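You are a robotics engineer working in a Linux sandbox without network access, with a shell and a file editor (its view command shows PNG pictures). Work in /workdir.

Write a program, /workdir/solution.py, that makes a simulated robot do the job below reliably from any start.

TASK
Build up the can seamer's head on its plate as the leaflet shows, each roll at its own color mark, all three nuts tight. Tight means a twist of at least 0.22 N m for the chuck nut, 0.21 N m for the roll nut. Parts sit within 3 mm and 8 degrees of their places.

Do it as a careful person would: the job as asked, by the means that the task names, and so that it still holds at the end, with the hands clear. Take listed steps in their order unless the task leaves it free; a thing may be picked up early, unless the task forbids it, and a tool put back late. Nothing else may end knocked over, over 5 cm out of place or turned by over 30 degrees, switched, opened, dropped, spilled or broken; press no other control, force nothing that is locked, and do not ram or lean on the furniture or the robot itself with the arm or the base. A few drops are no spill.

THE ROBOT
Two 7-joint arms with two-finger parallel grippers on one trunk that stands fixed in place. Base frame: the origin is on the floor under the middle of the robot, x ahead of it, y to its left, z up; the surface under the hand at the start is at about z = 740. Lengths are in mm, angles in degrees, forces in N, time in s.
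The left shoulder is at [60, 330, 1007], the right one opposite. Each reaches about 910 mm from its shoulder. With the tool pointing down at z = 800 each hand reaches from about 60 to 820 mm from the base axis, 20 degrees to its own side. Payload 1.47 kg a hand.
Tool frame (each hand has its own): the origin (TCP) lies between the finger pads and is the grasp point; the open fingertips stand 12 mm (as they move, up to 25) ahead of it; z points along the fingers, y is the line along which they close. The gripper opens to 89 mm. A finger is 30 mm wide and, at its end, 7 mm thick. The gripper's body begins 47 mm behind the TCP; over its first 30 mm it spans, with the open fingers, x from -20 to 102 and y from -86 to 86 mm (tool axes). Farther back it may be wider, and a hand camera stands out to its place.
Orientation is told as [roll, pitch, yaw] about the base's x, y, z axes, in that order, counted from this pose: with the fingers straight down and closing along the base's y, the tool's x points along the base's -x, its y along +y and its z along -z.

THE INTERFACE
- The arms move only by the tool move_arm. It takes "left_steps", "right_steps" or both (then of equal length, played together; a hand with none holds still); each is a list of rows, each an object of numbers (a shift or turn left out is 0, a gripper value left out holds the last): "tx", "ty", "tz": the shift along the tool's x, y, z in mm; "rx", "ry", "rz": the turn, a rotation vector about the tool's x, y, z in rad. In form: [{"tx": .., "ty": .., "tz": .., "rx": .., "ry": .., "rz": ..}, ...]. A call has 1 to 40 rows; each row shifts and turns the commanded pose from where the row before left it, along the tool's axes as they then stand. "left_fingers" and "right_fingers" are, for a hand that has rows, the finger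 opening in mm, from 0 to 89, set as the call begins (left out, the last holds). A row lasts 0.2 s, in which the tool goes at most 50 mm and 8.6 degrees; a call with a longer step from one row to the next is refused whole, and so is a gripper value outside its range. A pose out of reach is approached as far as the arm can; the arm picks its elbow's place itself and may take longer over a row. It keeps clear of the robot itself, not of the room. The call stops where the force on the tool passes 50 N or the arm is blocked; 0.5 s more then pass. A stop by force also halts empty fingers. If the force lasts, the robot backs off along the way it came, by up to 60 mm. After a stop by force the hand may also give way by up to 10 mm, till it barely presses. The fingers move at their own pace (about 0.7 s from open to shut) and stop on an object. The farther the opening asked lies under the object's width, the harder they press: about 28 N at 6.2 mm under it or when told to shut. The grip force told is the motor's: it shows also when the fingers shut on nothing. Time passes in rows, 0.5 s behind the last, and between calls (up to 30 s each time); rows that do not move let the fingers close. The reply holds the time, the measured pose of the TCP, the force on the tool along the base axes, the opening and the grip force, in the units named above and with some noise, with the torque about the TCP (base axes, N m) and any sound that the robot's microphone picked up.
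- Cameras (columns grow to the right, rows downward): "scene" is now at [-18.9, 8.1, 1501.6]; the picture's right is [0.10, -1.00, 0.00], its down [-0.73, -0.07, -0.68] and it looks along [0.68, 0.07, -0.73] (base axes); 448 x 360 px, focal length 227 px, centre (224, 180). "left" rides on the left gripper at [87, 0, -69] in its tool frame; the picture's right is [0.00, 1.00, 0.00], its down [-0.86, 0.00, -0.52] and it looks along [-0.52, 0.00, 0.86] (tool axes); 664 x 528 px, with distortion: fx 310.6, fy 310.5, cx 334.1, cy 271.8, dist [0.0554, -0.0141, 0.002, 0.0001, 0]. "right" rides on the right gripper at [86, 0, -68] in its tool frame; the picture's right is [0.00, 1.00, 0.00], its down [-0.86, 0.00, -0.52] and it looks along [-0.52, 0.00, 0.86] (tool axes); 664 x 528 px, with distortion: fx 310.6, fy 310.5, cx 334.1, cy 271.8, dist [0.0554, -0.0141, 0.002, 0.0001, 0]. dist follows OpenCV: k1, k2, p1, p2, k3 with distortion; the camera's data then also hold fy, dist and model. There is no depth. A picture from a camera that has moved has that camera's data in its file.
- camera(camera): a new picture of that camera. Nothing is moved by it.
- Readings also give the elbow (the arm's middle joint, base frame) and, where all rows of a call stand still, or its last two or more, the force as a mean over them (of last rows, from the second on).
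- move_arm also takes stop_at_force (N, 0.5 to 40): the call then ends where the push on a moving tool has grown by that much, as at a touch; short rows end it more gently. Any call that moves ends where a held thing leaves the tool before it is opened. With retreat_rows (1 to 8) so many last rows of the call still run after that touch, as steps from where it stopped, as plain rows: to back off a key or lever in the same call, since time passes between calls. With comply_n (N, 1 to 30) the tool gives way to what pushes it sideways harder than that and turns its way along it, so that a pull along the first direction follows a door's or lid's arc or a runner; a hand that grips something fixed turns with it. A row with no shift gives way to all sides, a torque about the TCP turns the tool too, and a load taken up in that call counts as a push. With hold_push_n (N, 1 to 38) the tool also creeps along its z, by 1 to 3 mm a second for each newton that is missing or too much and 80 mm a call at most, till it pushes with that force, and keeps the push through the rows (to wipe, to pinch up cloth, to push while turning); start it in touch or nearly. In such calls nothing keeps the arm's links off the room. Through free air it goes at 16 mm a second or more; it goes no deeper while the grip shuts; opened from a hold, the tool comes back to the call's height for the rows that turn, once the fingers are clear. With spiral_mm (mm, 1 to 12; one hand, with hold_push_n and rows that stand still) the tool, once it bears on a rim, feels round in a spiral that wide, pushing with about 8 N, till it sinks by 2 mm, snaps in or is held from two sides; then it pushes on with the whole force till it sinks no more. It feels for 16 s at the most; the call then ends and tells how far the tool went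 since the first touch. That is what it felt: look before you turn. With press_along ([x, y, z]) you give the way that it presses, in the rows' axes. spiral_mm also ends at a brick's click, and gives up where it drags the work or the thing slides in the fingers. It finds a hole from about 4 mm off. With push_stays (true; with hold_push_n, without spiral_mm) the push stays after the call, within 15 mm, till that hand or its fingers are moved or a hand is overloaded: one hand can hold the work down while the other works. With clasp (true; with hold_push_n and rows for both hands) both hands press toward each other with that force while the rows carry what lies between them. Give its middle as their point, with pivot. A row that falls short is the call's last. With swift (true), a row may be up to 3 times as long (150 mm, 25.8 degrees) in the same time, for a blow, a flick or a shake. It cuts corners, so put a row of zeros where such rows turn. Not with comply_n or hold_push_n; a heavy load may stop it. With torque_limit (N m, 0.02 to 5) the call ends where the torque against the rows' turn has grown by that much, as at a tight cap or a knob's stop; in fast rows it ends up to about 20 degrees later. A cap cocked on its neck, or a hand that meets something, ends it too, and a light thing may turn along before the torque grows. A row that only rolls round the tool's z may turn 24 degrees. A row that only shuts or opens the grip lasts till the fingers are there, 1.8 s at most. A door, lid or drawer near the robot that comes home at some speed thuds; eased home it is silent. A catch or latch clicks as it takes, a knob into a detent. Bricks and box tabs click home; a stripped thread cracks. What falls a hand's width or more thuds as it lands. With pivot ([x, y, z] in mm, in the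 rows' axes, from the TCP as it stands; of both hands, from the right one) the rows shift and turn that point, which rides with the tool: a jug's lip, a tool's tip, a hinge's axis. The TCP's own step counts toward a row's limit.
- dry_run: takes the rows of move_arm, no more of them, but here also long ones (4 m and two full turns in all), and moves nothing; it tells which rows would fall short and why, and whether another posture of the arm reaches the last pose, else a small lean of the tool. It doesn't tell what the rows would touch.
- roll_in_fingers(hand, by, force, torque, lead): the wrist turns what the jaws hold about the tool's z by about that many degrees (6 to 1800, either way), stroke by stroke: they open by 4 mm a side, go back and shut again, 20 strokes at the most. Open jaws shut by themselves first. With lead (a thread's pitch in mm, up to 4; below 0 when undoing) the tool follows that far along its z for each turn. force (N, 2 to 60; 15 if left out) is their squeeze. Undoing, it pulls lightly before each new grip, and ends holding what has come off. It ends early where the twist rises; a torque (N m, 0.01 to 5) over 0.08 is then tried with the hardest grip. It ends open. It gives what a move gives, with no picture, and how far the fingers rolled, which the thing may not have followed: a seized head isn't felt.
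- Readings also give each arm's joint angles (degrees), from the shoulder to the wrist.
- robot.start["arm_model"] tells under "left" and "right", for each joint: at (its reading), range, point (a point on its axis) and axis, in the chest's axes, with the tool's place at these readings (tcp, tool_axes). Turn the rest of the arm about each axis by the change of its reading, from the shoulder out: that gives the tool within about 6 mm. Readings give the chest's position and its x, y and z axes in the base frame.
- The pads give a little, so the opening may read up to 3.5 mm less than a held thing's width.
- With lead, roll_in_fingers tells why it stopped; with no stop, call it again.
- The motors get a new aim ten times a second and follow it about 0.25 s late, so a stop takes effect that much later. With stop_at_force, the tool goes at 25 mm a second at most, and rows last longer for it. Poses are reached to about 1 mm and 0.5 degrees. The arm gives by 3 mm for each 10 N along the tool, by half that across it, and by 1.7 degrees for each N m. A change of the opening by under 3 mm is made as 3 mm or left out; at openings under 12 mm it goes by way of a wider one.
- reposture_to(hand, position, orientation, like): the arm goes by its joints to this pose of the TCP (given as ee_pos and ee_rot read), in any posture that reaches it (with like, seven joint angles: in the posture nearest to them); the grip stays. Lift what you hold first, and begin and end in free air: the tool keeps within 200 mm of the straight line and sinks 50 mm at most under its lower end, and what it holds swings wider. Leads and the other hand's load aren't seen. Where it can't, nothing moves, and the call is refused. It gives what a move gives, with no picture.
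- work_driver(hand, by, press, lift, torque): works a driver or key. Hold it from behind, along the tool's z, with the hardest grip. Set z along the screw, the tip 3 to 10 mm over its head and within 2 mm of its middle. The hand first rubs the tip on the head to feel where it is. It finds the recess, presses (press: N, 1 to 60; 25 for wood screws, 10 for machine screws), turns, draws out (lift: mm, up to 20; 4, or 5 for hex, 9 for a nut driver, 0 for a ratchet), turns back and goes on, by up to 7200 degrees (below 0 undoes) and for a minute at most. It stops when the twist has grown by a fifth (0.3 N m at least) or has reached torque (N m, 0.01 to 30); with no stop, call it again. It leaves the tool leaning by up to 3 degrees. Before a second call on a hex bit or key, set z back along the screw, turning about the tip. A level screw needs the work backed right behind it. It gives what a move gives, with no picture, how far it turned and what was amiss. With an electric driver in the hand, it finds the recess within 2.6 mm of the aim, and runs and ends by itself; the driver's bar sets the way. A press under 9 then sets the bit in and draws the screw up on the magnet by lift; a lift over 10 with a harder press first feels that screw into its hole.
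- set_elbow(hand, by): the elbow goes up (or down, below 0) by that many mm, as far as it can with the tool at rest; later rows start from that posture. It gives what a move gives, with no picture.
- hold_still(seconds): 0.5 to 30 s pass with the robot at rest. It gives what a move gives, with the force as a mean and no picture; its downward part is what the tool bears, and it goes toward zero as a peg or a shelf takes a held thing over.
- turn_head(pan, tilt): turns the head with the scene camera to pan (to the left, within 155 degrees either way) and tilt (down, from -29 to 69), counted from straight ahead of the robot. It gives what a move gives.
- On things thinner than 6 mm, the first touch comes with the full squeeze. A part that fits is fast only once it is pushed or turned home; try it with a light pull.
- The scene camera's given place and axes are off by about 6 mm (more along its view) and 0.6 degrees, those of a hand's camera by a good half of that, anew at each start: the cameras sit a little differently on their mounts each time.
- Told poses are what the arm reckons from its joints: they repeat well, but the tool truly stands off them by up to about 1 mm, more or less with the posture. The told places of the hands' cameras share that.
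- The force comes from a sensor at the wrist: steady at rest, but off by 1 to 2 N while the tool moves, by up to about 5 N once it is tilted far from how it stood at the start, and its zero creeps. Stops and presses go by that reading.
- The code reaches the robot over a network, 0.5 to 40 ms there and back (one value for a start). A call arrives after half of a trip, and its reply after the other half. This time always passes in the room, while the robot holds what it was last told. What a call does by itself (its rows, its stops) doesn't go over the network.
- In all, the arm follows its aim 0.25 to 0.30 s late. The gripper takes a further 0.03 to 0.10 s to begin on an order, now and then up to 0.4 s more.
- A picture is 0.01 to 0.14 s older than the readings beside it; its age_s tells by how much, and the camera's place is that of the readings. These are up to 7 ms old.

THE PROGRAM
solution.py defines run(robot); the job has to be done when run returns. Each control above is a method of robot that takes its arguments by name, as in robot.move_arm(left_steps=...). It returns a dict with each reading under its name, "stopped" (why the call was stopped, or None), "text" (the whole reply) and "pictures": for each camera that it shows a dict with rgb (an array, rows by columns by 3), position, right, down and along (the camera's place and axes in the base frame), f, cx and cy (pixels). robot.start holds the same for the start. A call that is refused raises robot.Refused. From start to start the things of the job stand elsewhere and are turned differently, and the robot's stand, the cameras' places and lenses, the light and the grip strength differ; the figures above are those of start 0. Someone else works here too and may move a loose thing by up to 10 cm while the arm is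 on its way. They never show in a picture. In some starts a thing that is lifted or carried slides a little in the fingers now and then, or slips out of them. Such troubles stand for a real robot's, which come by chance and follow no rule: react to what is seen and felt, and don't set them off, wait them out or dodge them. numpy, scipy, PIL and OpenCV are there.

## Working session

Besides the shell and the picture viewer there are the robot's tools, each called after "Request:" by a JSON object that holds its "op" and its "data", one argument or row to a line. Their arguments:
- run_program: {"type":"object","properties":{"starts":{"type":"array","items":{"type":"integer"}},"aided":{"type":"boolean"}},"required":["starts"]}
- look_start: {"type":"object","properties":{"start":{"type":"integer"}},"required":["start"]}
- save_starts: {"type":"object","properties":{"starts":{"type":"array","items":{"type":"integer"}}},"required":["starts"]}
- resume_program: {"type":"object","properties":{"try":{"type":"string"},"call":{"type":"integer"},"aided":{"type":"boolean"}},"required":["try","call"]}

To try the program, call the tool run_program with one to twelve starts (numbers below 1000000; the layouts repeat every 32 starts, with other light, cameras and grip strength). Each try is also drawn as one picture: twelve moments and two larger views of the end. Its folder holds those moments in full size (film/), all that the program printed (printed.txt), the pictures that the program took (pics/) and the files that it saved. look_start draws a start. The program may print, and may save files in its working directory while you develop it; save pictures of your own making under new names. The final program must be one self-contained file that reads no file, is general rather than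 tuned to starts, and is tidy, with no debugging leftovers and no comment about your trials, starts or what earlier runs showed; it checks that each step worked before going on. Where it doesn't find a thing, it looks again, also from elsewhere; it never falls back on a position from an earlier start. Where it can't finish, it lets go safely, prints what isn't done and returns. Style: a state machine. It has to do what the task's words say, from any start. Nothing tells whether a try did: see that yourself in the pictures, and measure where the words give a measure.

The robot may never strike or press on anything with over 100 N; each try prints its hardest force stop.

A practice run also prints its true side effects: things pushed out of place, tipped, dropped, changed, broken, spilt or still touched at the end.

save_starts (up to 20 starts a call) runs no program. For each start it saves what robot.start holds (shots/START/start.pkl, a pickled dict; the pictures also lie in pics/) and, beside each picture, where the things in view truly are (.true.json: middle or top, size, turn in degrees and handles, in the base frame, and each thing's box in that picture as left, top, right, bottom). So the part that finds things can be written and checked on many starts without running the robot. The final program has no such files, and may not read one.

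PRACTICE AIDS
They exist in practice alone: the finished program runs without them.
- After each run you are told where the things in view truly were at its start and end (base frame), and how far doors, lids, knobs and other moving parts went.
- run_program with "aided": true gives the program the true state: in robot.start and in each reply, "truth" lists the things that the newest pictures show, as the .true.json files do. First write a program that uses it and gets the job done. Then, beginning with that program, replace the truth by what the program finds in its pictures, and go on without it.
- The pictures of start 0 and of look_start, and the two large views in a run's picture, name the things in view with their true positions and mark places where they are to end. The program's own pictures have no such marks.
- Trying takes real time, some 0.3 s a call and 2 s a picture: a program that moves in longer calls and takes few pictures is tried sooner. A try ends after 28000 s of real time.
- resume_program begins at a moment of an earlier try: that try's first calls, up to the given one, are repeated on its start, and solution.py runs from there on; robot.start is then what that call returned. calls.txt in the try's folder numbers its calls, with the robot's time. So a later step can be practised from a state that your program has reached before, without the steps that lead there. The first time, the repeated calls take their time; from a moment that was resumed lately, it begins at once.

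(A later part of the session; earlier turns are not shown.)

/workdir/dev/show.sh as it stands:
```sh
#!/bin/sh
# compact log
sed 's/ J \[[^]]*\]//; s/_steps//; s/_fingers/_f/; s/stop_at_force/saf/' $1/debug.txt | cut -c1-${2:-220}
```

Request:
{"op": "run_program", "data": {
  "starts": [6,8,9,10,11,12,13,14,15,33,34,35],
  "aided": true
}}

```text
start 6: the program ran to its end; ended at 1251 s after 382 calls; force stops 0; side effects: none; picture: runs/012_start6/film.png
truly, at the start (base frame, mm): chuck spacer middle [514.0, 60.0, 749.0], turned -144.0 degrees; seaming chuck middle [523.0, -64.0, 748.0], turned 68.0 degrees; roll arm middle [743.0, 126.0, 770.0], turned 27.0 degrees; bronze bushing middle [795.0, -133.0, 751.0], turned 54.0 degrees; gold seaming roll middle [770.0, -251.0, 748.0], turned 96.0 degrees; roll arm middle [722.0, -518.0, 770.0], turned -30.0 degrees; bronze bushing middle [610.0, -462.0, 751.0], turned 68.0 degrees; blue seaming roll middle [843.0, 166.0, 748.0], turned 121.0 degrees; thrust collar middle [642.0, -281.0, 744.0], turned 32.0 degrees; chuck nut middle [564.0, -328.0, 748.0], turned 102.0 degrees; roll nut middle [622.0, 117.0, 747.0], turned -104.0 degrees; roll nut middle [755.0, -393.0, 747.0], turned -68.0 degrees
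truly, at the end (base frame, mm): seaming chuck middle [690.0, -90.0, 811.0], turned 90.0 degrees; roll arm middle [690.0, -148.0, 814.0], turned -90.0 degrees; gold seaming roll middle [688.0, -32.0, 811.0], turned 145.0 degrees; roll arm middle [689.0, -32.0, 814.0], turned -90.0 degrees; blue seaming roll middle [689.0, -148.0, 811.0], turned 120.0 degrees; chuck nut middle [690.0, -90.0, 828.0], turned 107.0 degrees; roll nut middle [690.0, -148.0, 836.0], turned -147.0 degrees
PICK: the fingers missed the chuck spacer
The head is built up and its three nuts are tight.
calls 382 t 1251.4

start 8: the program ran to its end; ended at 1062 s after 307 calls; force stops 0; side effects: none; picture: runs/012_start8/film.png
truly, at the start (base frame, mm): chuck spacer middle [664.0, -81.0, 749.0], turned 173.0 degrees; seaming chuck middle [472.0, 116.0, 748.0], turned -72.0 degrees; roll arm middle [580.0, 217.0, 770.0], turned -59.0 degrees; bronze bushing middle [702.0, 225.0, 751.0], turned -44.0 degrees; gold seaming roll middle [738.0, -182.0, 748.0], turned 110.0 degrees; thrust collar middle [641.0, 442.0, 744.0], turned -129.0 degrees; roll arm middle [811.0, -334.0, 770.0], turned 91.0 degrees; bronze bushing middle [683.0, -370.0, 751.0], turned -140.0 degrees; blue seaming roll middle [762.0, 302.0, 748.0], turned 165.0 degrees; thrust collar middle [496.0, -258.0, 744.0], turned -17.0 degrees; chuck nut middle [624.0, -159.0, 748.0], turned 79.0 degrees; roll nut middle [576.0, 309.0, 747.0], turned -42.0 degrees; roll nut middle [665.0, -264.0, 747.0], turned -162.0 degrees
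truly, at the end (base frame, mm): chuck spacer middle [640.0, 60.0, 793.0], turned -178.0 degrees; seaming chuck middle [640.0, 59.0, 811.0], turned -91.0 degrees; roll arm middle [640.0, 118.0, 814.0], turned -90.0 degrees; gold seaming roll middle [641.0, 118.0, 811.0], turned 150.0 degrees; thrust collar middle [640.0, 118.0, 825.0], turned -158.0 degrees; roll arm middle [639.0, 2.0, 814.0], turned -90.0 degrees; blue seaming roll middle [639.0, 2.0, 811.0], turned 105.0 degrees; thrust collar middle [639.0, 2.0, 825.0], turned 23.0 degrees; chuck nut middle [640.0, 60.0, 828.0], turned 79.0 degrees; roll nut middle [640.0, 2.0, 836.0], turned -85.0 degrees; roll nut middle [640.0, 118.0, 836.0], turned -144.0 degrees
The head is built up and its three nuts are tight.
calls 307 t 1061.5

start 9: the program ran to its end; ended at 1144 s after 348 calls; force stops 0; side effects: none; picture: runs/012_start9/film.png
truly, at the start (base frame, mm): chuck spacer middle [692.0, 383.0, 749.0], turned 28.0 degrees; seaming chuck middle [732.0, -83.0, 748.0], turned 150.0 degrees; roll arm middle [526.0, 272.0, 770.0], turned 64.0 degrees; bronze bushing middle [455.0, 27.0, 751.0], turned -94.0 degrees; gold seaming roll middle [771.0, -194.0, 748.0], turned 39.0 degrees; thrust collar middle [546.0, 449.0, 744.0], turned -156.0 degrees; roll arm middle [649.0, -67.0, 770.0], turned -21.0 degrees; bronze bushing middle [778.0, 33.0, 751.0], turned -148.0 degrees; blue seaming roll middle [780.0, 237.0, 748.0], turned 80.0 degrees; thrust collar middle [567.0, -120.0, 744.0], turned -75.0 degrees; chuck nut middle [559.0, -213.0, 748.0], turned -99.0 degrees; roll nut middle [623.0, 388.0, 747.0], turned 79.0 degrees; roll nut middle [684.0, -272.0, 747.0],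 turned 18.0 degrees
truly, at the end (base frame, mm): chuck spacer middle [640.0, 110.0, 793.0], turned 7.0 degrees; seaming chuck middle [640.0, 110.0, 811.0], turned 180.0 degrees; roll arm middle [640.0, 168.0, 814.0], turned -91.0 degrees; gold seaming roll middle [639.0, 169.0, 811.0], turned 43.0 degrees; roll arm middle [640.0, 52.0, 814.0], turned -91.0 degrees; blue seaming roll middle [640.0, 53.0, 811.0], turned 60.0 degrees; thrust collar middle [640.0, 52.0, 825.0], turned -56.0 degrees; chuck nut middle [640.0, 110.0, 828.0], turned -96.0 degrees; roll nut middle [640.0, 52.0, 836.0], turned 39.0 degrees
PICK: the roll arm slipped out
PICK: the fingers missed the bushing
PICK: the gold roll slipped out
The head is built up and its three nuts are tight.
calls 348 t 1143.5

start 10: the program ran to its end; ended at 1138 s after 337 calls; force stops 0; side effects: none; picture: runs/012_start10/film.png
truly, at the start (base frame, mm): chuck spacer middle [761.0, 119.0, 749.0], turned 92.0 degrees; seaming chuck middle [634.0, -307.0, 748.0], turned 166.0 degrees; roll arm middle [525.0, 317.0, 770.0], turned 28.0 degrees; bronze bushing middle [499.0, -44.0, 751.0], turned -118.0 degrees; gold seaming roll middle [669.0, -106.0, 748.0], turned -101.0 degrees; thrust collar middle [434.0, 151.0, 744.0], turned -167.0 degrees; roll arm middle [547.0, 93.0, 770.0], turned 19.0 degrees; bronze bushing middle [757.0, -43.0, 751.0], turned 27.0 degrees; blue seaming roll middle [674.0, 419.0, 748.0], turned 112.0 degrees; thrust collar middle [644.0, -19.0, 744.0], turned -172.0 degrees; chuck nut middle [556.0, -94.0, 748.0], turned -61.0 degrees; roll nut middle [565.0, 518.0, 747.0], turned 148.0 degrees; roll nut middle [747.0, -187.0, 747.0],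 turned 162.0 degrees
truly, at the end (base frame, mm): chuck spacer middle [640.0, 110.0, 793.0], turned 93.0 degrees; seaming chuck middle [640.0, 110.0, 811.0], turned 177.0 degrees; roll arm middle [640.0, 168.0, 814.0], turned -90.0 degrees; gold seaming roll middle [639.0, 168.0, 811.0], turned -110.0 degrees; thrust collar middle [640.0, 167.0, 825.0], turned -147.0 degrees; roll arm middle [640.0, 52.0, 814.0], turned -90.0 degrees; blue seaming roll middle [639.0, 52.0, 811.0], turned 42.0 degrees; thrust collar middle [640.0, 52.0, 825.0], turned -162.0 degrees; chuck nut middle [640.0, 110.0, 828.0], turned -69.0 degrees; roll nut middle [640.0, 168.0, 836.0], turned 96.0 degrees; roll nut middle [640.0, 52.0, 836.0], turned 169.0 degrees
PICK: the fingers missed the gold roll
The head is built up and its three nuts are tight.
calls 337 t 1138.4

start 11: the program ran to its end; ended at 1093 s after 327 calls; force stops 0; side effects: none; picture: runs/012_start11/film.png
truly, at the start (base frame, mm): chuck spacer middle [491.0, 142.0, 749.0], turned 42.0 degrees; seaming chuck middle [635.0, -28.0, 748.0], turned -27.0 degrees; roll arm middle [795.0, 403.0, 770.0], turned -111.0 degrees; bronze bushing middle [515.0, 276.0, 751.0], turned 28.0 degrees; gold seaming roll middle [766.0, -126.0, 748.0], turned -109.0 degrees; thrust collar middle [609.0, 399.0, 744.0], turned 153.0 degrees; roll arm middle [728.0, -26.0, 770.0], turned 172.0 degrees; bronze bushing middle [521.0, -12.0, 751.0], turned -137.0 degrees; blue seaming roll middle [716.0, 308.0, 748.0], turned 15.0 degrees; thrust collar middle [610.0, -126.0, 744.0], turned 20.0 degrees; chuck nut middle [506.0, -126.0, 748.0], turned -20.0 degrees; roll nut middle [605.0, 537.0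, 747.0], turned -15.0 degrees; roll nut middle [688.0, -214.0, 747.0], turned 80.0 degrees
truly, at the end (base frame, mm): chuck spacer middle [640.0, 110.0, 793.0], turned 42.0 degrees; seaming chuck middle [641.0, 110.0, 811.0], turned 0.0 degrees; roll arm middle [640.0, 168.0, 814.0], turned -91.0 degrees; gold seaming roll middle [639.0, 168.0, 811.0], turned -107.0 degrees; thrust collar middle [640.0, 168.0, 825.0], turned 131.0 degrees; roll arm middle [640.0, 52.0, 814.0], turned -91.0 degrees; blue seaming roll middle [639.0, 52.0, 811.0], turned -46.0 degrees; thrust collar middle [640.0, 52.0, 825.0], turned 49.0 degrees; chuck nut middle [640.0, 110.0, 828.0], turned -30.0 degrees; roll nut middle [640.0, 168.0, 836.0], turned -67.0 degrees; roll nut middle [640.0, 52.0, 836.0], turned 91.0 degrees
The head is built up and its three nuts are tight.
calls 327 t 1092.9

start 12: the program ran to its end; ended at 1067 s after 310 calls; force stops 0; side effects: none; picture: runs/012_start12/film.png
truly, at the start (base frame, mm): chuck spacer middle [608.0, 326.0, 749.0], turned 136.0 degrees; seaming chuck middle [477.0, 150.0, 748.0], turned 71.0 degrees; roll arm middle [464.0, 420.0, 770.0], turned 56.0 degrees; bronze bushing middle [759.0, 27.0, 751.0], turned 100.0 degrees; gold seaming roll middle [659.0, -59.0, 748.0], turned -133.0 degrees; thrust collar middle [766.0, 191.0, 744.0], turned 20.0 degrees; roll arm middle [779.0, -330.0, 770.0], turned -151.0 degrees; bronze bushing middle [423.0, -45.0, 751.0], turned -75.0 degrees; blue seaming roll middle [708.0, 259.0, 748.0], turned 89.0 degrees; thrust collar middle [481.0, 18.0, 744.0], turned 175.0 degrees; chuck nut middle [544.0, -197.0, 748.0], turned -20.0 degrees; roll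 nut middle [679.0, 429.0, 747.0], turned 172.0 degrees; roll nut middle [643.0, -175.0, 747.0], turned -75.0 degrees
truly, at the end (base frame, mm): chuck spacer middle [640.0, 110.0, 793.0], turned 116.0 degrees; seaming chuck middle [640.0, 110.0, 811.0], turned 90.0 degrees; roll arm middle [640.0, 168.0, 814.0], turned -91.0 degrees; gold seaming roll middle [639.0, 168.0, 811.0], turned -175.0 degrees; thrust collar middle [640.0, 52.0, 825.0], turned 10.0 degrees; roll arm middle [640.0, 52.0, 814.0], turned -90.0 degrees; blue seaming roll middle [639.0, 52.0, 811.0], turned 38.0 degrees; thrust collar middle [640.0, 168.0, 825.0], turned -166.0 degrees; chuck nut middle [640.0, 110.0, 828.0], turned -17.0 degrees; roll nut middle [640.0, 168.0, 836.0], turned 140.0 degrees; roll nut middle [640.0, 52.0, 836.0], turned -67.0 degrees
The head is built up and its three nuts are tight.
calls 310 t 1067.1

start 13: the program ran to its end; ended at 2011 s after 363 calls; force stops 0; side effects: none; picture: runs/012_start13/film.png
truly, at the start (base frame, mm): chuck spacer middle [568.0, 174.0, 749.0], turned -44.0 degrees; seaming chuck middle [464.0, 129.0, 748.0], turned -21.0 degrees; roll arm middle [663.0, 428.0, 770.0], turned -173.0 degrees; bronze bushing middle [651.0, 170.0, 751.0], turned 144.0 degrees; gold seaming roll middle [797.0, -186.0, 748.0], turned -52.0 degrees; thrust collar middle [555.0, 236.0, 744.0], turned 68.0 degrees; roll arm middle [462.0, -45.0, 770.0], turned -162.0 degrees; bronze bushing middle [618.0, -118.0, 751.0], turned 15.0 degrees; blue seaming roll middle [674.0, 301.0, 748.0], turned -61.0 degrees; thrust collar middle [466.0, -175.0, 744.0], turned -103.0 degrees; chuck nut middle [586.0, -266.0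, 748.0], turned -98.0 degrees; roll nut middle [484.0, 347.0, 747.0], turned 15.0 degrees; roll nut middle [673.0, -164.0, 747.0], turned 69.0 degrees
truly, at the end (base frame, mm): chuck spacer middle [640.0, 10.0, 793.0], turned -53.0 degrees; seaming chuck middle [640.0, 10.0, 811.0], turned 0.0 degrees; roll arm middle [640.0, 68.0, 814.0], turned -90.0 degrees; gold seaming roll middle [640.0, 69.0, 811.0], turned -13.0 degrees; thrust collar middle [640.0, 68.0, 825.0], turned 0.0 degrees; roll arm middle [640.0, -48.0, 814.0], turned -90.0 degrees; blue seaming roll middle [639.0, -47.0, 811.0], turned -124.0 degrees; thrust collar middle [640.0, -48.0, 825.0], turned -83.0 degrees; chuck nut middle [640.0, 10.0, 828.0], turned -91.0 degrees; roll nut middle [639.0, 68.0, 836.0], turned 20.0 degrees; roll nut middle [673.0, -164.0, 747.0], turned 69.0 degrees
PICK: the roll nut slipped out
Not done: the roll nut, screwed on tight
Not done: the roll nut, screwed on tight
calls 363 t 2010.8

start 14: the program ran to its end; ended at 1029 s after 298 calls; force stops 0; side effects: none; picture: runs/012_start14/film.png
truly, at the start (base frame, mm): chuck spacer middle [476.0, 115.0, 749.0], turned -133.0 degrees; seaming chuck middle [596.0, -168.0, 748.0], turned 18.0 degrees; roll arm middle [773.0, -130.0, 770.0], turned -170.0 degrees; bronze bushing middle [744.0, 257.0, 751.0], turned -128.0 degrees; gold seaming roll middle [693.0, -254.0, 748.0], turned 177.0 degrees; thrust collar middle [575.0, 318.0, 744.0], turned 125.0 degrees; roll arm middle [565.0, -277.0, 770.0], turned -7.0 degrees; bronze bushing middle [624.0, 105.0, 751.0], turned 52.0 degrees; blue seaming roll middle [724.0, 149.0, 748.0], turned 110.0 degrees; thrust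 collar middle [764.0, -339.0, 744.0], turned 89.0 degrees; chuck nut middle [482.0, -127.0, 748.0], turned -120.0 degrees; roll nut middle [440.0, 220.0, 747.0], turned -96.0 degrees; roll nut middle [655.0, -427.0, 747.0], turned -63.0 degrees
truly, at the end (base frame, mm): chuck spacer middle [640.0, -40.0, 793.0], turned -164.0 degrees; seaming chuck middle [640.0, -40.0, 811.0], turned 90.0 degrees; roll arm middle [640.0, -98.0, 814.0], turned -91.0 degrees; gold seaming roll middle [639.0, 17.0, 811.0], turned -135.0 degrees; thrust collar middle [640.0, 18.0, 825.0], turned 95.0 degrees; roll arm middle [640.0, 18.0, 814.0], turned -91.0 degrees; blue seaming roll middle [641.0, -98.0, 811.0], turned 79.0 degrees; thrust collar middle [640.0, -98.0, 825.0], turned 97.0 degrees; chuck nut middle [640.0, -40.0, 828.0], turned -138.0 degrees; roll nut middle [640.0, -98.0, 836.0], turned -128.0 degrees; roll nut middle [640.0, 18.0, 836.0], turned -36.0 degrees
The head is built up and its three nuts are tight.
calls 298 t 1029.0

start 15: the program ran to its end; ended at 1061 s after 314 calls; force stops 0; side effects: none; picture: runs/012_start15/film.png
truly, at the start (base frame, mm): chuck spacer middle [594.0, -66.0, 749.0], turned 162.0 degrees; seaming chuck middle [771.0, -330.0, 748.0], turned 69.0 degrees; roll arm middle [764.0, -11.0, 770.0], turned -175.0 degrees; bronze bushing middle [766.0, 320.0, 751.0], turned -118.0 degrees; gold seaming roll middle [783.0, -244.0, 748.0], turned 140.0 degrees; thrust collar middle [601.0, 301.0, 744.0], turned 1.0 degrees; roll arm middle [723.0, -116.0, 770.0], turned -110.0 degrees; bronze bushing middle [515.0, 115.0, 751.0], turned 125.0 degrees; blue seaming roll middle [690.0, 204.0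, 748.0], turned -131.0 degrees; thrust collar middle [479.0, -288.0, 744.0], turned -74.0 degrees; chuck nut middle [639.0, -236.0, 748.0], turned 4.0 degrees; roll nut middle [623.0, 226.0, 747.0], turned -93.0 degrees; roll nut middle [595.0, -383.0, 747.0], turned 38.0 degrees
truly, at the end (base frame, mm): seaming chuck middle [640.0, 60.0, 811.0], turned 90.0 degrees; roll arm middle [640.0, 2.0, 814.0], turned -91.0 degrees; gold seaming roll middle [640.0, 118.0, 811.0], turned 179.0 degrees; thrust collar middle [640.0, 118.0, 825.0], turned -20.0 degrees; roll arm middle [640.0, 118.0, 814.0], turned -91.0 degrees; blue seaming roll middle [640.0, 1.0, 811.0], turned -125.0 degrees; thrust collar middle [640.0, 2.0, 825.0], turned -45.0 degrees; chuck nut middle [640.0, 60.0, 828.0], turned 6.0 degrees; roll nut middle [640.0, 118.0, 836.0], turned -114.0 degrees
The head is built up and its three nuts are tight.
calls 314 t 1061.3

start 33: the program ran to its end; ended at 1474 s after 425 calls; force stops 0; side effects: none; picture: runs/012_start33/film.png
truly, at the start (base frame, mm): chuck spacer middle [747.0, 196.0, 749.0], turned 15.0 degrees; seaming chuck middle [577.0, -225.0, 748.0], turned 137.0 degrees; roll arm middle [552.0, -8.0, 770.0], turned 83.0 degrees; bronze bushing middle [759.0, 350.0, 751.0], turned -111.0 degrees; gold seaming roll middle [788.0, -156.0, 748.0], turned 96.0 degrees; thrust collar middle [623.0, 326.0, 744.0], turned 132.0 degrees; roll arm middle [548.0, 104.0, 770.0], turned 29.0 degrees; bronze bushing middle [790.0, -91.0, 751.0], turned -144.0 degrees; blue seaming roll middle [837.0, 317.0, 748.0], turned 164.0 degrees; thrust collar middle [694.0, -63.0, 744.0], turned 172.0 degrees; chuck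 nut middle [688.0, -150.0, 748.0], turned 169.0 degrees; roll nut middle [594.0, 442.0, 747.0], turned 145.0 degrees; roll nut middle [546.0, -136.0, 747.0], turned 176.0 degrees
truly, at the end (base frame, mm): chuck spacer middle [690.0, 60.0, 793.0], turned 19.0 degrees; seaming chuck middle [690.0, 60.0, 811.0], turned 180.0 degrees; roll arm middle [690.0, 2.0, 814.0], turned -91.0 degrees; gold seaming roll middle [689.0, 118.0, 811.0], turned 97.0 degrees; thrust collar middle [690.0, 118.0, 825.0], turned 111.0 degrees; roll arm middle [690.0, 118.0, 814.0], turned -91.0 degrees; blue seaming roll middle [689.0, 2.0, 811.0], turned 114.0 degrees; thrust collar middle [690.0, 1.0, 825.0], turned 160.0 degrees; chuck nut middle [690.0, 60.0, 828.0], turned 163.0 degrees; roll nut middle [690.0, 118.0, 836.0], turned 100.0 degrees; roll nut middle [690.0, 2.0, 836.0], turned 175.0 degrees
PICK: the fingers missed the chuck spacer
The head is built up and its three nuts are tight.
calls 425 t 1473.7

start 34: the program ran to its end; ended at 1687 s after 406 calls; force stops 0; side effects: none; picture: runs/012_start34/film.png
truly, at the start (base frame, mm): chuck spacer middle [514.0, -2.0, 749.0], turned 65.0 degrees; seaming chuck middle [442.0, 144.0, 748.0], turned 143.0 degrees; roll arm middle [708.0, 204.0, 770.0], turned -81.0 degrees; bronze bushing middle [608.0, 211.0, 751.0], turned -74.0 degrees; gold seaming roll middle [648.0, -78.0, 748.0], turned -165.0 degrees; thrust collar middle [639.0, 347.0, 744.0], turned -134.0 degrees; roll arm middle [751.0, -12.0, 770.0], turned 114.0 degrees; bronze bushing middle [729.0, 106.0, 751.0], turned 40.0 degrees; blue seaming roll middle [791.0, 314.0, 748.0], turned -85.0 degrees; thrust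 collar middle [593.0, -152.0, 744.0], turned 22.0 degrees; chuck nut middle [668.0, -205.0, 748.0], turned 162.0 degrees; roll nut middle [677.0, 267.0, 747.0], turned -83.0 degrees; roll nut middle [582.0, -366.0, 747.0], turned -75.0 degrees
truly, at the end (base frame, mm): seaming chuck middle [640.0, 60.0, 811.0], turned -180.0 degrees; roll arm middle [640.0, 118.0, 814.0], turned -91.0 degrees; gold seaming roll middle [639.0, 118.0, 811.0], turned 180.0 degrees; thrust collar middle [640.0, 118.0, 825.0], turned -145.0 degrees; roll arm middle [641.0, 2.0, 814.0], turned -90.0 degrees; blue seaming roll middle [641.0, 2.0, 811.0], turned -145.0 degrees; thrust collar middle [641.0, 2.0, 825.0], turned 42.0 degrees; chuck nut middle [640.0, 60.0, 828.0], turned 160.0 degrees; roll nut middle [681.0, 289.0, 754.0], turned -10.0 degrees; roll nut middle [640.0, 118.0, 836.0], turned -55.0 degrees
PICK: the chuck nut slipped out
SET_DOWN: the roll arm slipped out
PICK: the roll nut slipped out
PICK: the roll nut slipped out
Not done: the roll nut, screwed on tight
Not done: the roll nut, screwed on tight
calls 406 t 1686.6

start 35: the program ran to its end; ended at 1032 s after 307 calls; force stops 0; side effects: none; picture: runs/012_start35/film.png
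truly, at the start (base frame, mm): chuck spacer middle [743.0, 48.0, 749.0], turned 142.0 degrees; seaming chuck middle [459.0, 17.0, 748.0], turned 94.0 degrees; roll arm middle [575.0, 231.0, 770.0], turned -107.0 degrees; bronze bushing middle [519.0, 60.0, 751.0], turned 95.0 degrees; gold seaming roll middle [732.0, -132.0, 748.0], turned -113.0 degrees; thrust collar middle [573.0, 320.0, 744.0], turned -41.0 degrees; roll arm middle [586.0, -306.0, 770.0], turned 88.0 degrees; bronze bushing middle [497.0, -69.0, 751.0], turned 40.0 degrees; blue seaming roll middle [689.0, 230.0, 748.0], turned 100.0 degrees; thrust collar middle [347.0, -158.0, 744.0], turned -81.0 degrees; chuck nut middle [495.0, -147.0, 748.0], turned 47.0 degrees; roll nut middle [545.0, 455.0, 747.0], turned -63.0 degrees; roll nut middle [578.0, -219.0, 747.0], turned -175.0 degrees
truly, at the end (base frame, mm): seaming chuck middle [640.0, 60.0, 811.0], turned 89.0 degrees; roll arm middle [640.0, 118.0, 814.0], turned -91.0 degrees; gold seaming roll middle [641.0, 118.0, 811.0], turned -85.0 degrees; thrust collar middle [640.0, 118.0, 825.0], turned -63.0 degrees; roll arm middle [640.0, 2.0, 814.0], turned -91.0 degrees; blue seaming roll middle [640.0, 2.0, 811.0], turned 45.0 degrees; thrust collar middle [641.0, 2.0, 825.0], turned -73.0 degrees; chuck nut middle [640.0, 60.0, 828.0], turned 39.0 degrees; roll nut middle [640.0, 118.0, 836.0], turned -105.0 degrees; roll nut middle [640.0, 2.0, 836.0], turned -166.0 degrees
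The head is built up and its three nuts are tight.
calls 307 t 1031.6
```

View /workdir/runs/012_start34/film.png

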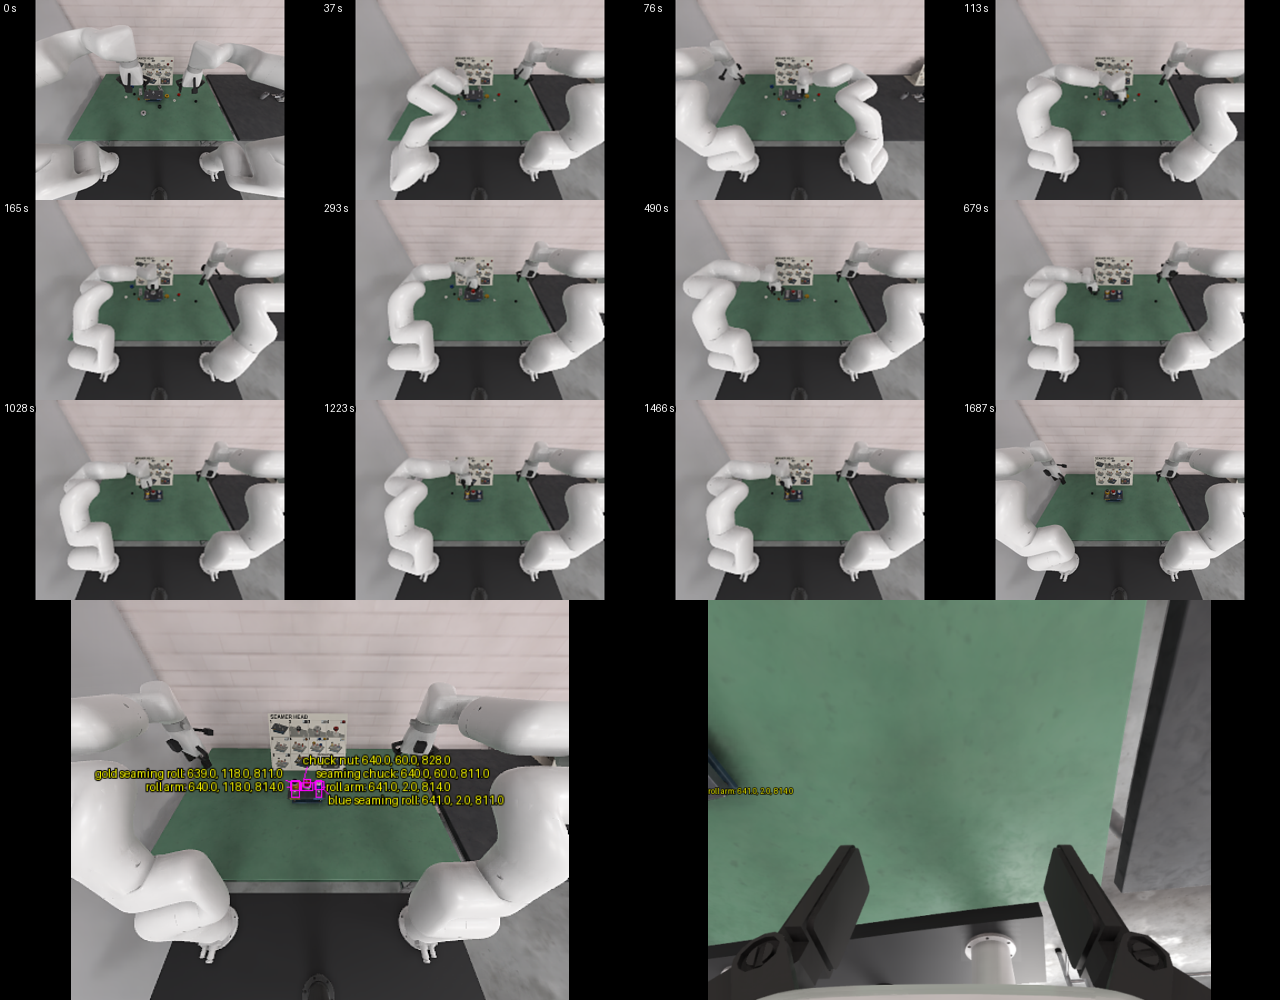

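```bash
cd /workdir; for s in 9 13 34; do echo == $s; dev/show.sh runs/012_start$s 260 | grep -B3 -A7 '!! Dropped' | grep -v '^CHOOSE\|^RECOVER'; done
```

```text
== 9
    #112 t397 feel_to<pick l {'left': 14, 'saf': 8} [525.7, 271.4, 782.5] [-0.4, 0.1, -116.5] w 24.4 F [0.2, -0.2, 0.6] T [0.03, 0.03, -0.01]  
    #113 t398 set_f<pick l {'left': 1, 'left_fingers': 0.0} [525.8, 271.4, 782.7] [-0.3, 0.2, -116.5] w 10.1 F [0.0, 0.1, 0.5] T [-0.03, 0.0, 0.0]  
    #114 t399 rise<pick l {'left': 9} [525.7, 271.3, 880.3] [-0.2, 0.2, -116.5] w 0.0 F [-0.2, 0.1, 0.6] T [-0.01, -0.01, 0.0] stopped in row 7 (left hand): the held thing left the tool; the commanded pose is now the measured one 
  !! Dropped the roll arm slipped out
    #115 t401 set_f<recover l {'left': 1, 'left_fingers': 89.0} [525.7, 271.3, 880.5] [-0.3, 0.2, -116.5] w 88.8 F [0.0, 0.0, 0.3] T [0.02, 0.01, 0.0]  
  seen #116 [('roll arm', 528, 270, 740, 0.92)]
  grip left roll arm [527.54 270.42 740.  ] cost 1 [-121.97    0.      0.  ] True
APPROACH roll arm #116 t401
    #117 t405 glide<travel l {'left': 10, 'left_f': 89.0} [526.9, 270.1, 837.3] [-0.2, 0.0, -121.9] w 88.8 F [-0.1, 0.2, 0.4] T [-0.03, -0.01, 0.0]  
--
    #213 t613 feel_to<pick l {'left': 17, 'saf': 8} [479.7, -31.5, 770.0] [-0.2, 0.1, 139.7] w 58.8 F [0.0, 0.3, 0.5] T [-0.05, -0.01, 0.0]  
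    #214 t615 set_f<pick l {'left': 1, 'left_fingers': 0.0} [479.5, -32.0, 770.1] [-0.2, 0.2, 139.7] w 44.7 F [-0.3, 0.1, 0.6] T [-0.03, -0.04, -0.01]  
    #215 t617 rise<pick l {'left': 9} [478.6, -32.5, 886.0] [-0.5, 0.0, 139.7] w 5.2 F [-0.1, 0.6, 0.2] T [-0.09, 0.0, -0.01] stopped in row 9 (left hand): the held thing left the tool; the commanded pose is now the measured one {'heard': 'thud'}
  !! Dropped the gold roll slipped out
    #216 t618 set_f<recover l {'left': 1, 'left_fingers': 89.0} [478.6, -32.5, 886.0] [-0.6, 0.0, 139.7] w 88.8 F [-0.2, 0.4, 0.5] T [-0.07, -0.04, -0.01]  
  seen #217 [('gold roll', 480, -36, 740, 0.82)]
  grip left gold roll [480.1  -35.74 740.  ] cost 0 [140.   0.   0.] True
APPROACH gold roll #217 t618
    #218 t622 glide<travel l {'left': 10, 'left_f': 89.0} [480.2, -35.7, 837.2] [0.0, -0.1, 140.0] w 88.8 F [-0.1, 0.1, 0.6] T [-0.03, -0.02, -0.01]  
== 13
    #235 t649 feel_to<pick l {'left': 18, 'saf': 8} [485.2, 347.1, 768.6] [-0.1, 0.1, -179.9] w 41.6 F [0.4, 0.0, 0.3] T [-0.01, 0.05, 0.0]  
    #236 t650 set_f<pick l {'left': 1, 'left_fingers': 0.0} [485.0, 347.1, 768.4] [-0.1, 0.1, 179.9] w 26.8 F [0.4, -0.1, 0.1] T [-0.01, 0.06, 0.0]  
    #237 t651 rise<pick l {'left': 9} [485.5, 347.2, 856.8] [-0.1, 0.3, 179.9] w 0.0 F [-0.3, -0.1, 0.1] T [0.01, -0.02, 0.01] stopped in row 6 (left hand): the held thing left the tool; the commanded pose is now the measured one 
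  !! Dropped the roll nut slipped out
    #238 t653 rise<recover l {'left': 5} [485.1, 347.3, 881.5] [-0.1, 0.1, 179.9] w 0.0 F [0.3, 0.1, -0.1] T [-0.03, 0.04, 0.0]  
    #239 t654 set_f<recover l {'left': 1, 'left_fingers': 89.0} [485.1, 347.3, 881.4] [-0.1, 0.1, 179.9] w 88.7 F [0.4, 0.1, -0.2] T [-0.03, 0.04, 0.0]  
  TILTED [('roll nut', [478.0, 392.0, 747.0], 180)]
  seen #240 [('roll nut', 478, 393, 740, 0.77)]
  grip left roll nut [477.8  392.86 740.  ] cost 0 [-170.    0.    0.] True
== 34
    #76 t186 feel_to<pick r {'right': 18, 'saf': 8} [667.5, -204.1, 770.2] [0.0, 5.0, -170.0] w 47.9 F [-0.1, -0.7, -0.2] T [0.11, -0.02, 0.01]  
    #77 t188 set_f<pick r {'right': 1, 'right_fingers': 0.0} [667.5, -204.9, 770.1] [0.0, 5.0, -170.0] w 34.0 F [0.1, -0.7, -0.2] T [0.12, 0.01, 0.02]  
    #78 t190 rise<pick r {'right': 9} [667.3, -204.8, 848.0] [0.1, 5.0, -170.0] w 0.0 F [0.2, -0.3, -0.6] T [0.05, 0.03, 0.02] stopped in row 6 (right hand): the held thing left the tool; the commanded pose is now the measured one 
  !! Dropped the chuck nut slipped out
    #79 t191 rise<recover r {'right': 5} [667.5, -205.2, 883.1] [0.1, 5.0, -170.0] w 0.0 F [0.1, -0.8, -0.5] T [0.12, 0.0, 0.03]  
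    #80 t192 set_f<recover r {'right': 1, 'right_fingers': 89.0} [667.4, -205.1, 882.9] [0.1, 5.0, -170.0] w 88.7 F [0.0, -0.7, -0.5] T [0.11, -0.02, 0.03]  
  seen #81 [('thrust collar', 591, -151, 740, 0.94), ('chuck nut', 665, -194, 740, 0.83), ('gold roll', 647, -78, 740, 0.8)]
  grip right chuck nut [ 664.82 -193.64  740.  ] cost 4 [-170.    5.    0.] True
APPROACH chuck nut #81 t192
--
  held #139 sup 0.83 [3.9  0.27 1.38] [ 0.23 10.71 -0.23]
  seen #139 [('thrust collar', 593, -151, 740, 0.91), ('gold roll', 647, -77, 740, 0.81)]
    #140 t450 glide<set_down l {'left': 8} [462.0, -61.4, 845.5] [0.0, 9.5, 119.6] w 0.0 F [0.0, -0.3, -0.3] T [0.03, -0.03, 0.0] stopped in row 8 (left hand): the held thing left the tool; the commanded pose is now the measured one 
  !! Dropped the roll arm slipped out
    #141 t451 rise<recover l {'left': 5} [462.2, -61.1, 883.6] [0.0, 9.5, 119.6] w 0.0 F [0.1, 0.2, -0.2] T [-0.04, -0.02, -0.02]  
    #142 t453 set_f<recover l {'left': 1, 'left_fingers': 89.0} [462.2, -61.1, 883.5] [0.0, 9.5, 119.6] w 88.7 F [0.2, 0.4, 0.0] T [-0.06, 0.0, -0.02]  
  seen #143 [('roll arm', 459, -56, 740, 0.88), ('gold roll', 647, -78, 740, 0.79)]
  grip left roll arm [459.12 -55.52 740.  ] cost 2 [109.5   0.    0. ] True
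APPROACH roll arm #143 t453
--
    #247 t679 feel_to<pick l {'left': 18, 'saf': 8} [676.3, 266.3, 768.5] [0.1, 0.2, 170.1] w 41.7 F [-0.1, 0.6, 0.2] T [-0.09, -0.05, -0.02]  
    #248 t680 set_f<pick l {'left': 1, 'left_fingers': 0.0} [677.0, 266.0, 768.9] [-0.3, -0.2, 170.1] w 27.2 F [-0.1, 0.2, 0.3] T [-0.06, -0.04, -0.02]  
    #249 t682 rise<pick l {'left': 9} [676.7, 266.5, 860.5] [-0.3, -0.2, 170.0] w 0.0 F [-0.3, 0.7, -0.1] T [-0.1, -0.08, -0.02] stopped in row 6 (left hand): the held thing left the tool; the commanded pose is now the measured one 
  !! Dropped the roll nut slipped out
    #250 t684 rise<recover l {'left': 5} [676.9, 266.8, 881.5] [-0.3, -0.2, 170.0] w 0.0 F [0.0, 0.3, 0.2] T [-0.04, -0.03, -0.03]  
    #251 t685 set_f<recover l {'left': 1, 'left_fingers': 89.0} [676.9, 266.8, 881.3] [-0.3, -0.2, 170.1] w 88.7 F [-0.3, 0.4, 0.1] T [-0.06, -0.07, -0.02]  
  TILTED [('roll nut', [681.0, 289.0, 754.0], 90)]
  seen #252 []
  grip left roll nut [677.11 266.71 740.  ] cost 0 [170.   0.   0.] True
--
    #291 t771 feel_to<pick r {'right': 18, 'saf': 8} [579.8, -365.1, 771.9] [0.3, 10.2, -179.7] w 41.7 F [0.2, -0.4, -0.9] T [0.07, 0.02, 0.03]  
    #292 t772 set_f<pick r {'right': 1, 'right_fingers': 0.0} [579.8, -365.1, 772.0] [0.3, 10.2, -179.7] w 27.2 F [0.4, -0.4, -0.7] T [0.08, 0.01, 0.02]  
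    #293 t773 rise<pick r {'right': 9} [580.0, -364.8, 845.4] [0.4, 10.3, -179.7] w 0.0 F [-0.1, -0.1, -0.6] T [0.05, -0.03, 0.02] stopped in row 5 (right hand): the held thing left the tool; the commanded pose is now the measured one 
  !! Dropped the roll nut slipped out
    #294 t775 rise<recover r {'right': 5} [580.2, -365.0, 883.5] [0.4, 10.2, -179.8] w 0.0 F [0.4, -0.4, -0.9] T [0.09, 0.03, 0.03]  
    #295 t776 set_f<recover r {'right': 1, 'right_fingers': 89.0} [580.2, -365.0, 883.3] [0.4, 10.2, -179.8] w 88.7 F [0.3, -0.4, -0.9] T [0.08, 0.02, 0.03]  
  TILTED [('roll nut', [681.0, 289.0, 754.0], 90)]
  seen #296 [('roll nut', 571, -384, 740, 0.81)]
  grip right roll nut [ 570.83 -384.22  740.  ] cost 8 [170.  10.   0.] True
```

```bash
cd /workdir; for s in 6 8 9 10 11 12 13 14 15 33 34 35; do echo "== $s: $(grep -E '^[A-Z_]+ ' runs/012_start$s/debug.txt | awk '{printf "%s ", substr($1,1,3)}' | sed 's/CHO APP PIC FIT CHE/./g; s/TIG CHE/t/g')"; grep -c spiral runs/012_start$s/debug.txt; done; dev/show.sh runs/012_start34 230 | sed -n '/^PICK roll arm #1[23]/,/#141/p' | head -40
```

```text
== 6: SUR CHO APP PIC REC . . . t t t . CHO APP PIC SET . . CHO APP PIC SET . . CHO APP PIC SET . . CHO APP PIC SET . . t t t CHO APP PIC SET . t t t t CHO FIN 
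1
== 8: SUR . . . t t t . . . . . . . . . t t t CHO SEA . t t t CHO FIN 
2
== 9: SUR . . . t t t CHO APP PIC REC . . CHO APP PIC REC . CHO APP PIC SET . CHO APP PIC SET CHO APP PIC REC . . . . . t t t . t t t CHO FIN 
0
== 10: SUR . . . t t t . . . CHO APP CHO APP PIC SET . CHO APP PIC SET CHO APP PIC REC . . . . . t t t . t t t CHO FIN 
1
== 11: SUR . . . t t t . PIC FIT CHE . . . CHO APP PIC SET . . . . . t t t . t t t CHO FIN 
1
== 12: SUR . . . t t t . . . CHO APP PIC SET . . . . . . t t t . t t t CHO FIN 
1
== 13: SUR CHO SEA . . . t t t . . . . . . . . CHO APP PIC REC . t t t t t t t t t t t t t t t t t t FIN 
0
== 14: SUR . . . t t t . . . . . . . . . t t t . t t t CHO FIN 
2
== 15: SUR . . . t t t . CHO APP PIC SET . . . . . . CHO APP . . t t t . t t t CHO FIN 
0
== 33: SUR CHO APP PIC REC CHO APP PIC SET . . . t t t . . . CHO APP PIC SET . CHO APP PIC SET . CHO APP PIC SET . . . . t t t t t t t t t t . t t t CHO FIN 
2
== 34: SUR . . CHO APP PIC REC . t t t . CHO APP PIC SET REC . . . . . . . CHO APP PIC REC CHO SEA CHO APP PIC REC . t t t t t t t t t t t t TIG FIN 
0
== 35: SUR CHO SEA . . . t t t . . . . . . . CHO APP CHO SEA . . t t t . t t t CHO FIN 
1
PICK roll arm #133 t434
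    #134 t436 glide<pick l {'left': 5, 'left_f': 24.0} [750.5, -10.9, 841.1] [-0.1, 20.0, 133.7] w 24.5 F [-0.2, -0.1, -0.1] T [0.0, -0.06, 0.01]  
    #135 t440 feel_to<pick l {'left': 14, 'saf': 8} [749.6, -10.1, 785.4] [-0.1, 20.0, 133.7] w 24.5 F [-0.1, -0.1, -0.5] T [-0.01, -0.07, -0.01]  
    #136 t441 set_f<pick l {'left': 1, 'left_fingers': 0.0} [749.6, -10.0, 785.5] [-0.1, 20.0, 133.7] w 10.0 F [-0.2, 0.1, -0.6] T [0.01, -0.11, -0.01]  
    #137 t443 rise<pick l {'left': 9} [749.4, -10.1, 902.1] [-0.1, 20.0, 133.7] w 10.0 F [0.0, 0.3, -4.0] T [-0.07, -0.06, -0.02]  
SET_DOWN roll arm #137 t443
    #138 t447 glide<travel l {'left': 13} [459.5, -57.3, 901.8] [0.3, 20.1, 120.0] w 10.0 F [0.2, 0.6, -3.5] T [-0.09, -0.02, -0.03]  
  TILTED [('roll arm', [459.0, -58.0, 886.0], 11)]
  held #139 sup 0.83 [3.9  0.27 1.38] [ 0.23 10.71 -0.23]
  seen #139 [('thrust collar', 593, -151, 740, 0.91), ('gold roll', 647, -77, 740, 0.81)]
    #140 t450 glide<set_down l {'left': 8} [462.0, -61.4, 845.5] [0.0, 9.5, 119.6] w 0.0 F [0.0, -0.3, -0.3] T [0.03, -0.03, 0.0] stopped in row 8 (left hand): the held thing left the tool; the commanded pose is now the measured o
  !! Dropped the roll arm slipped out
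RECOVER roll arm #140 t450
    #141 t451 rise<recover l {'left': 5} [462.2, -61.1, 883.6] [0.0, 9.5, 119.6] w 0.0 F [0.1, 0.2, -0.2] T [-0.04, -0.02, -0.02]  
```

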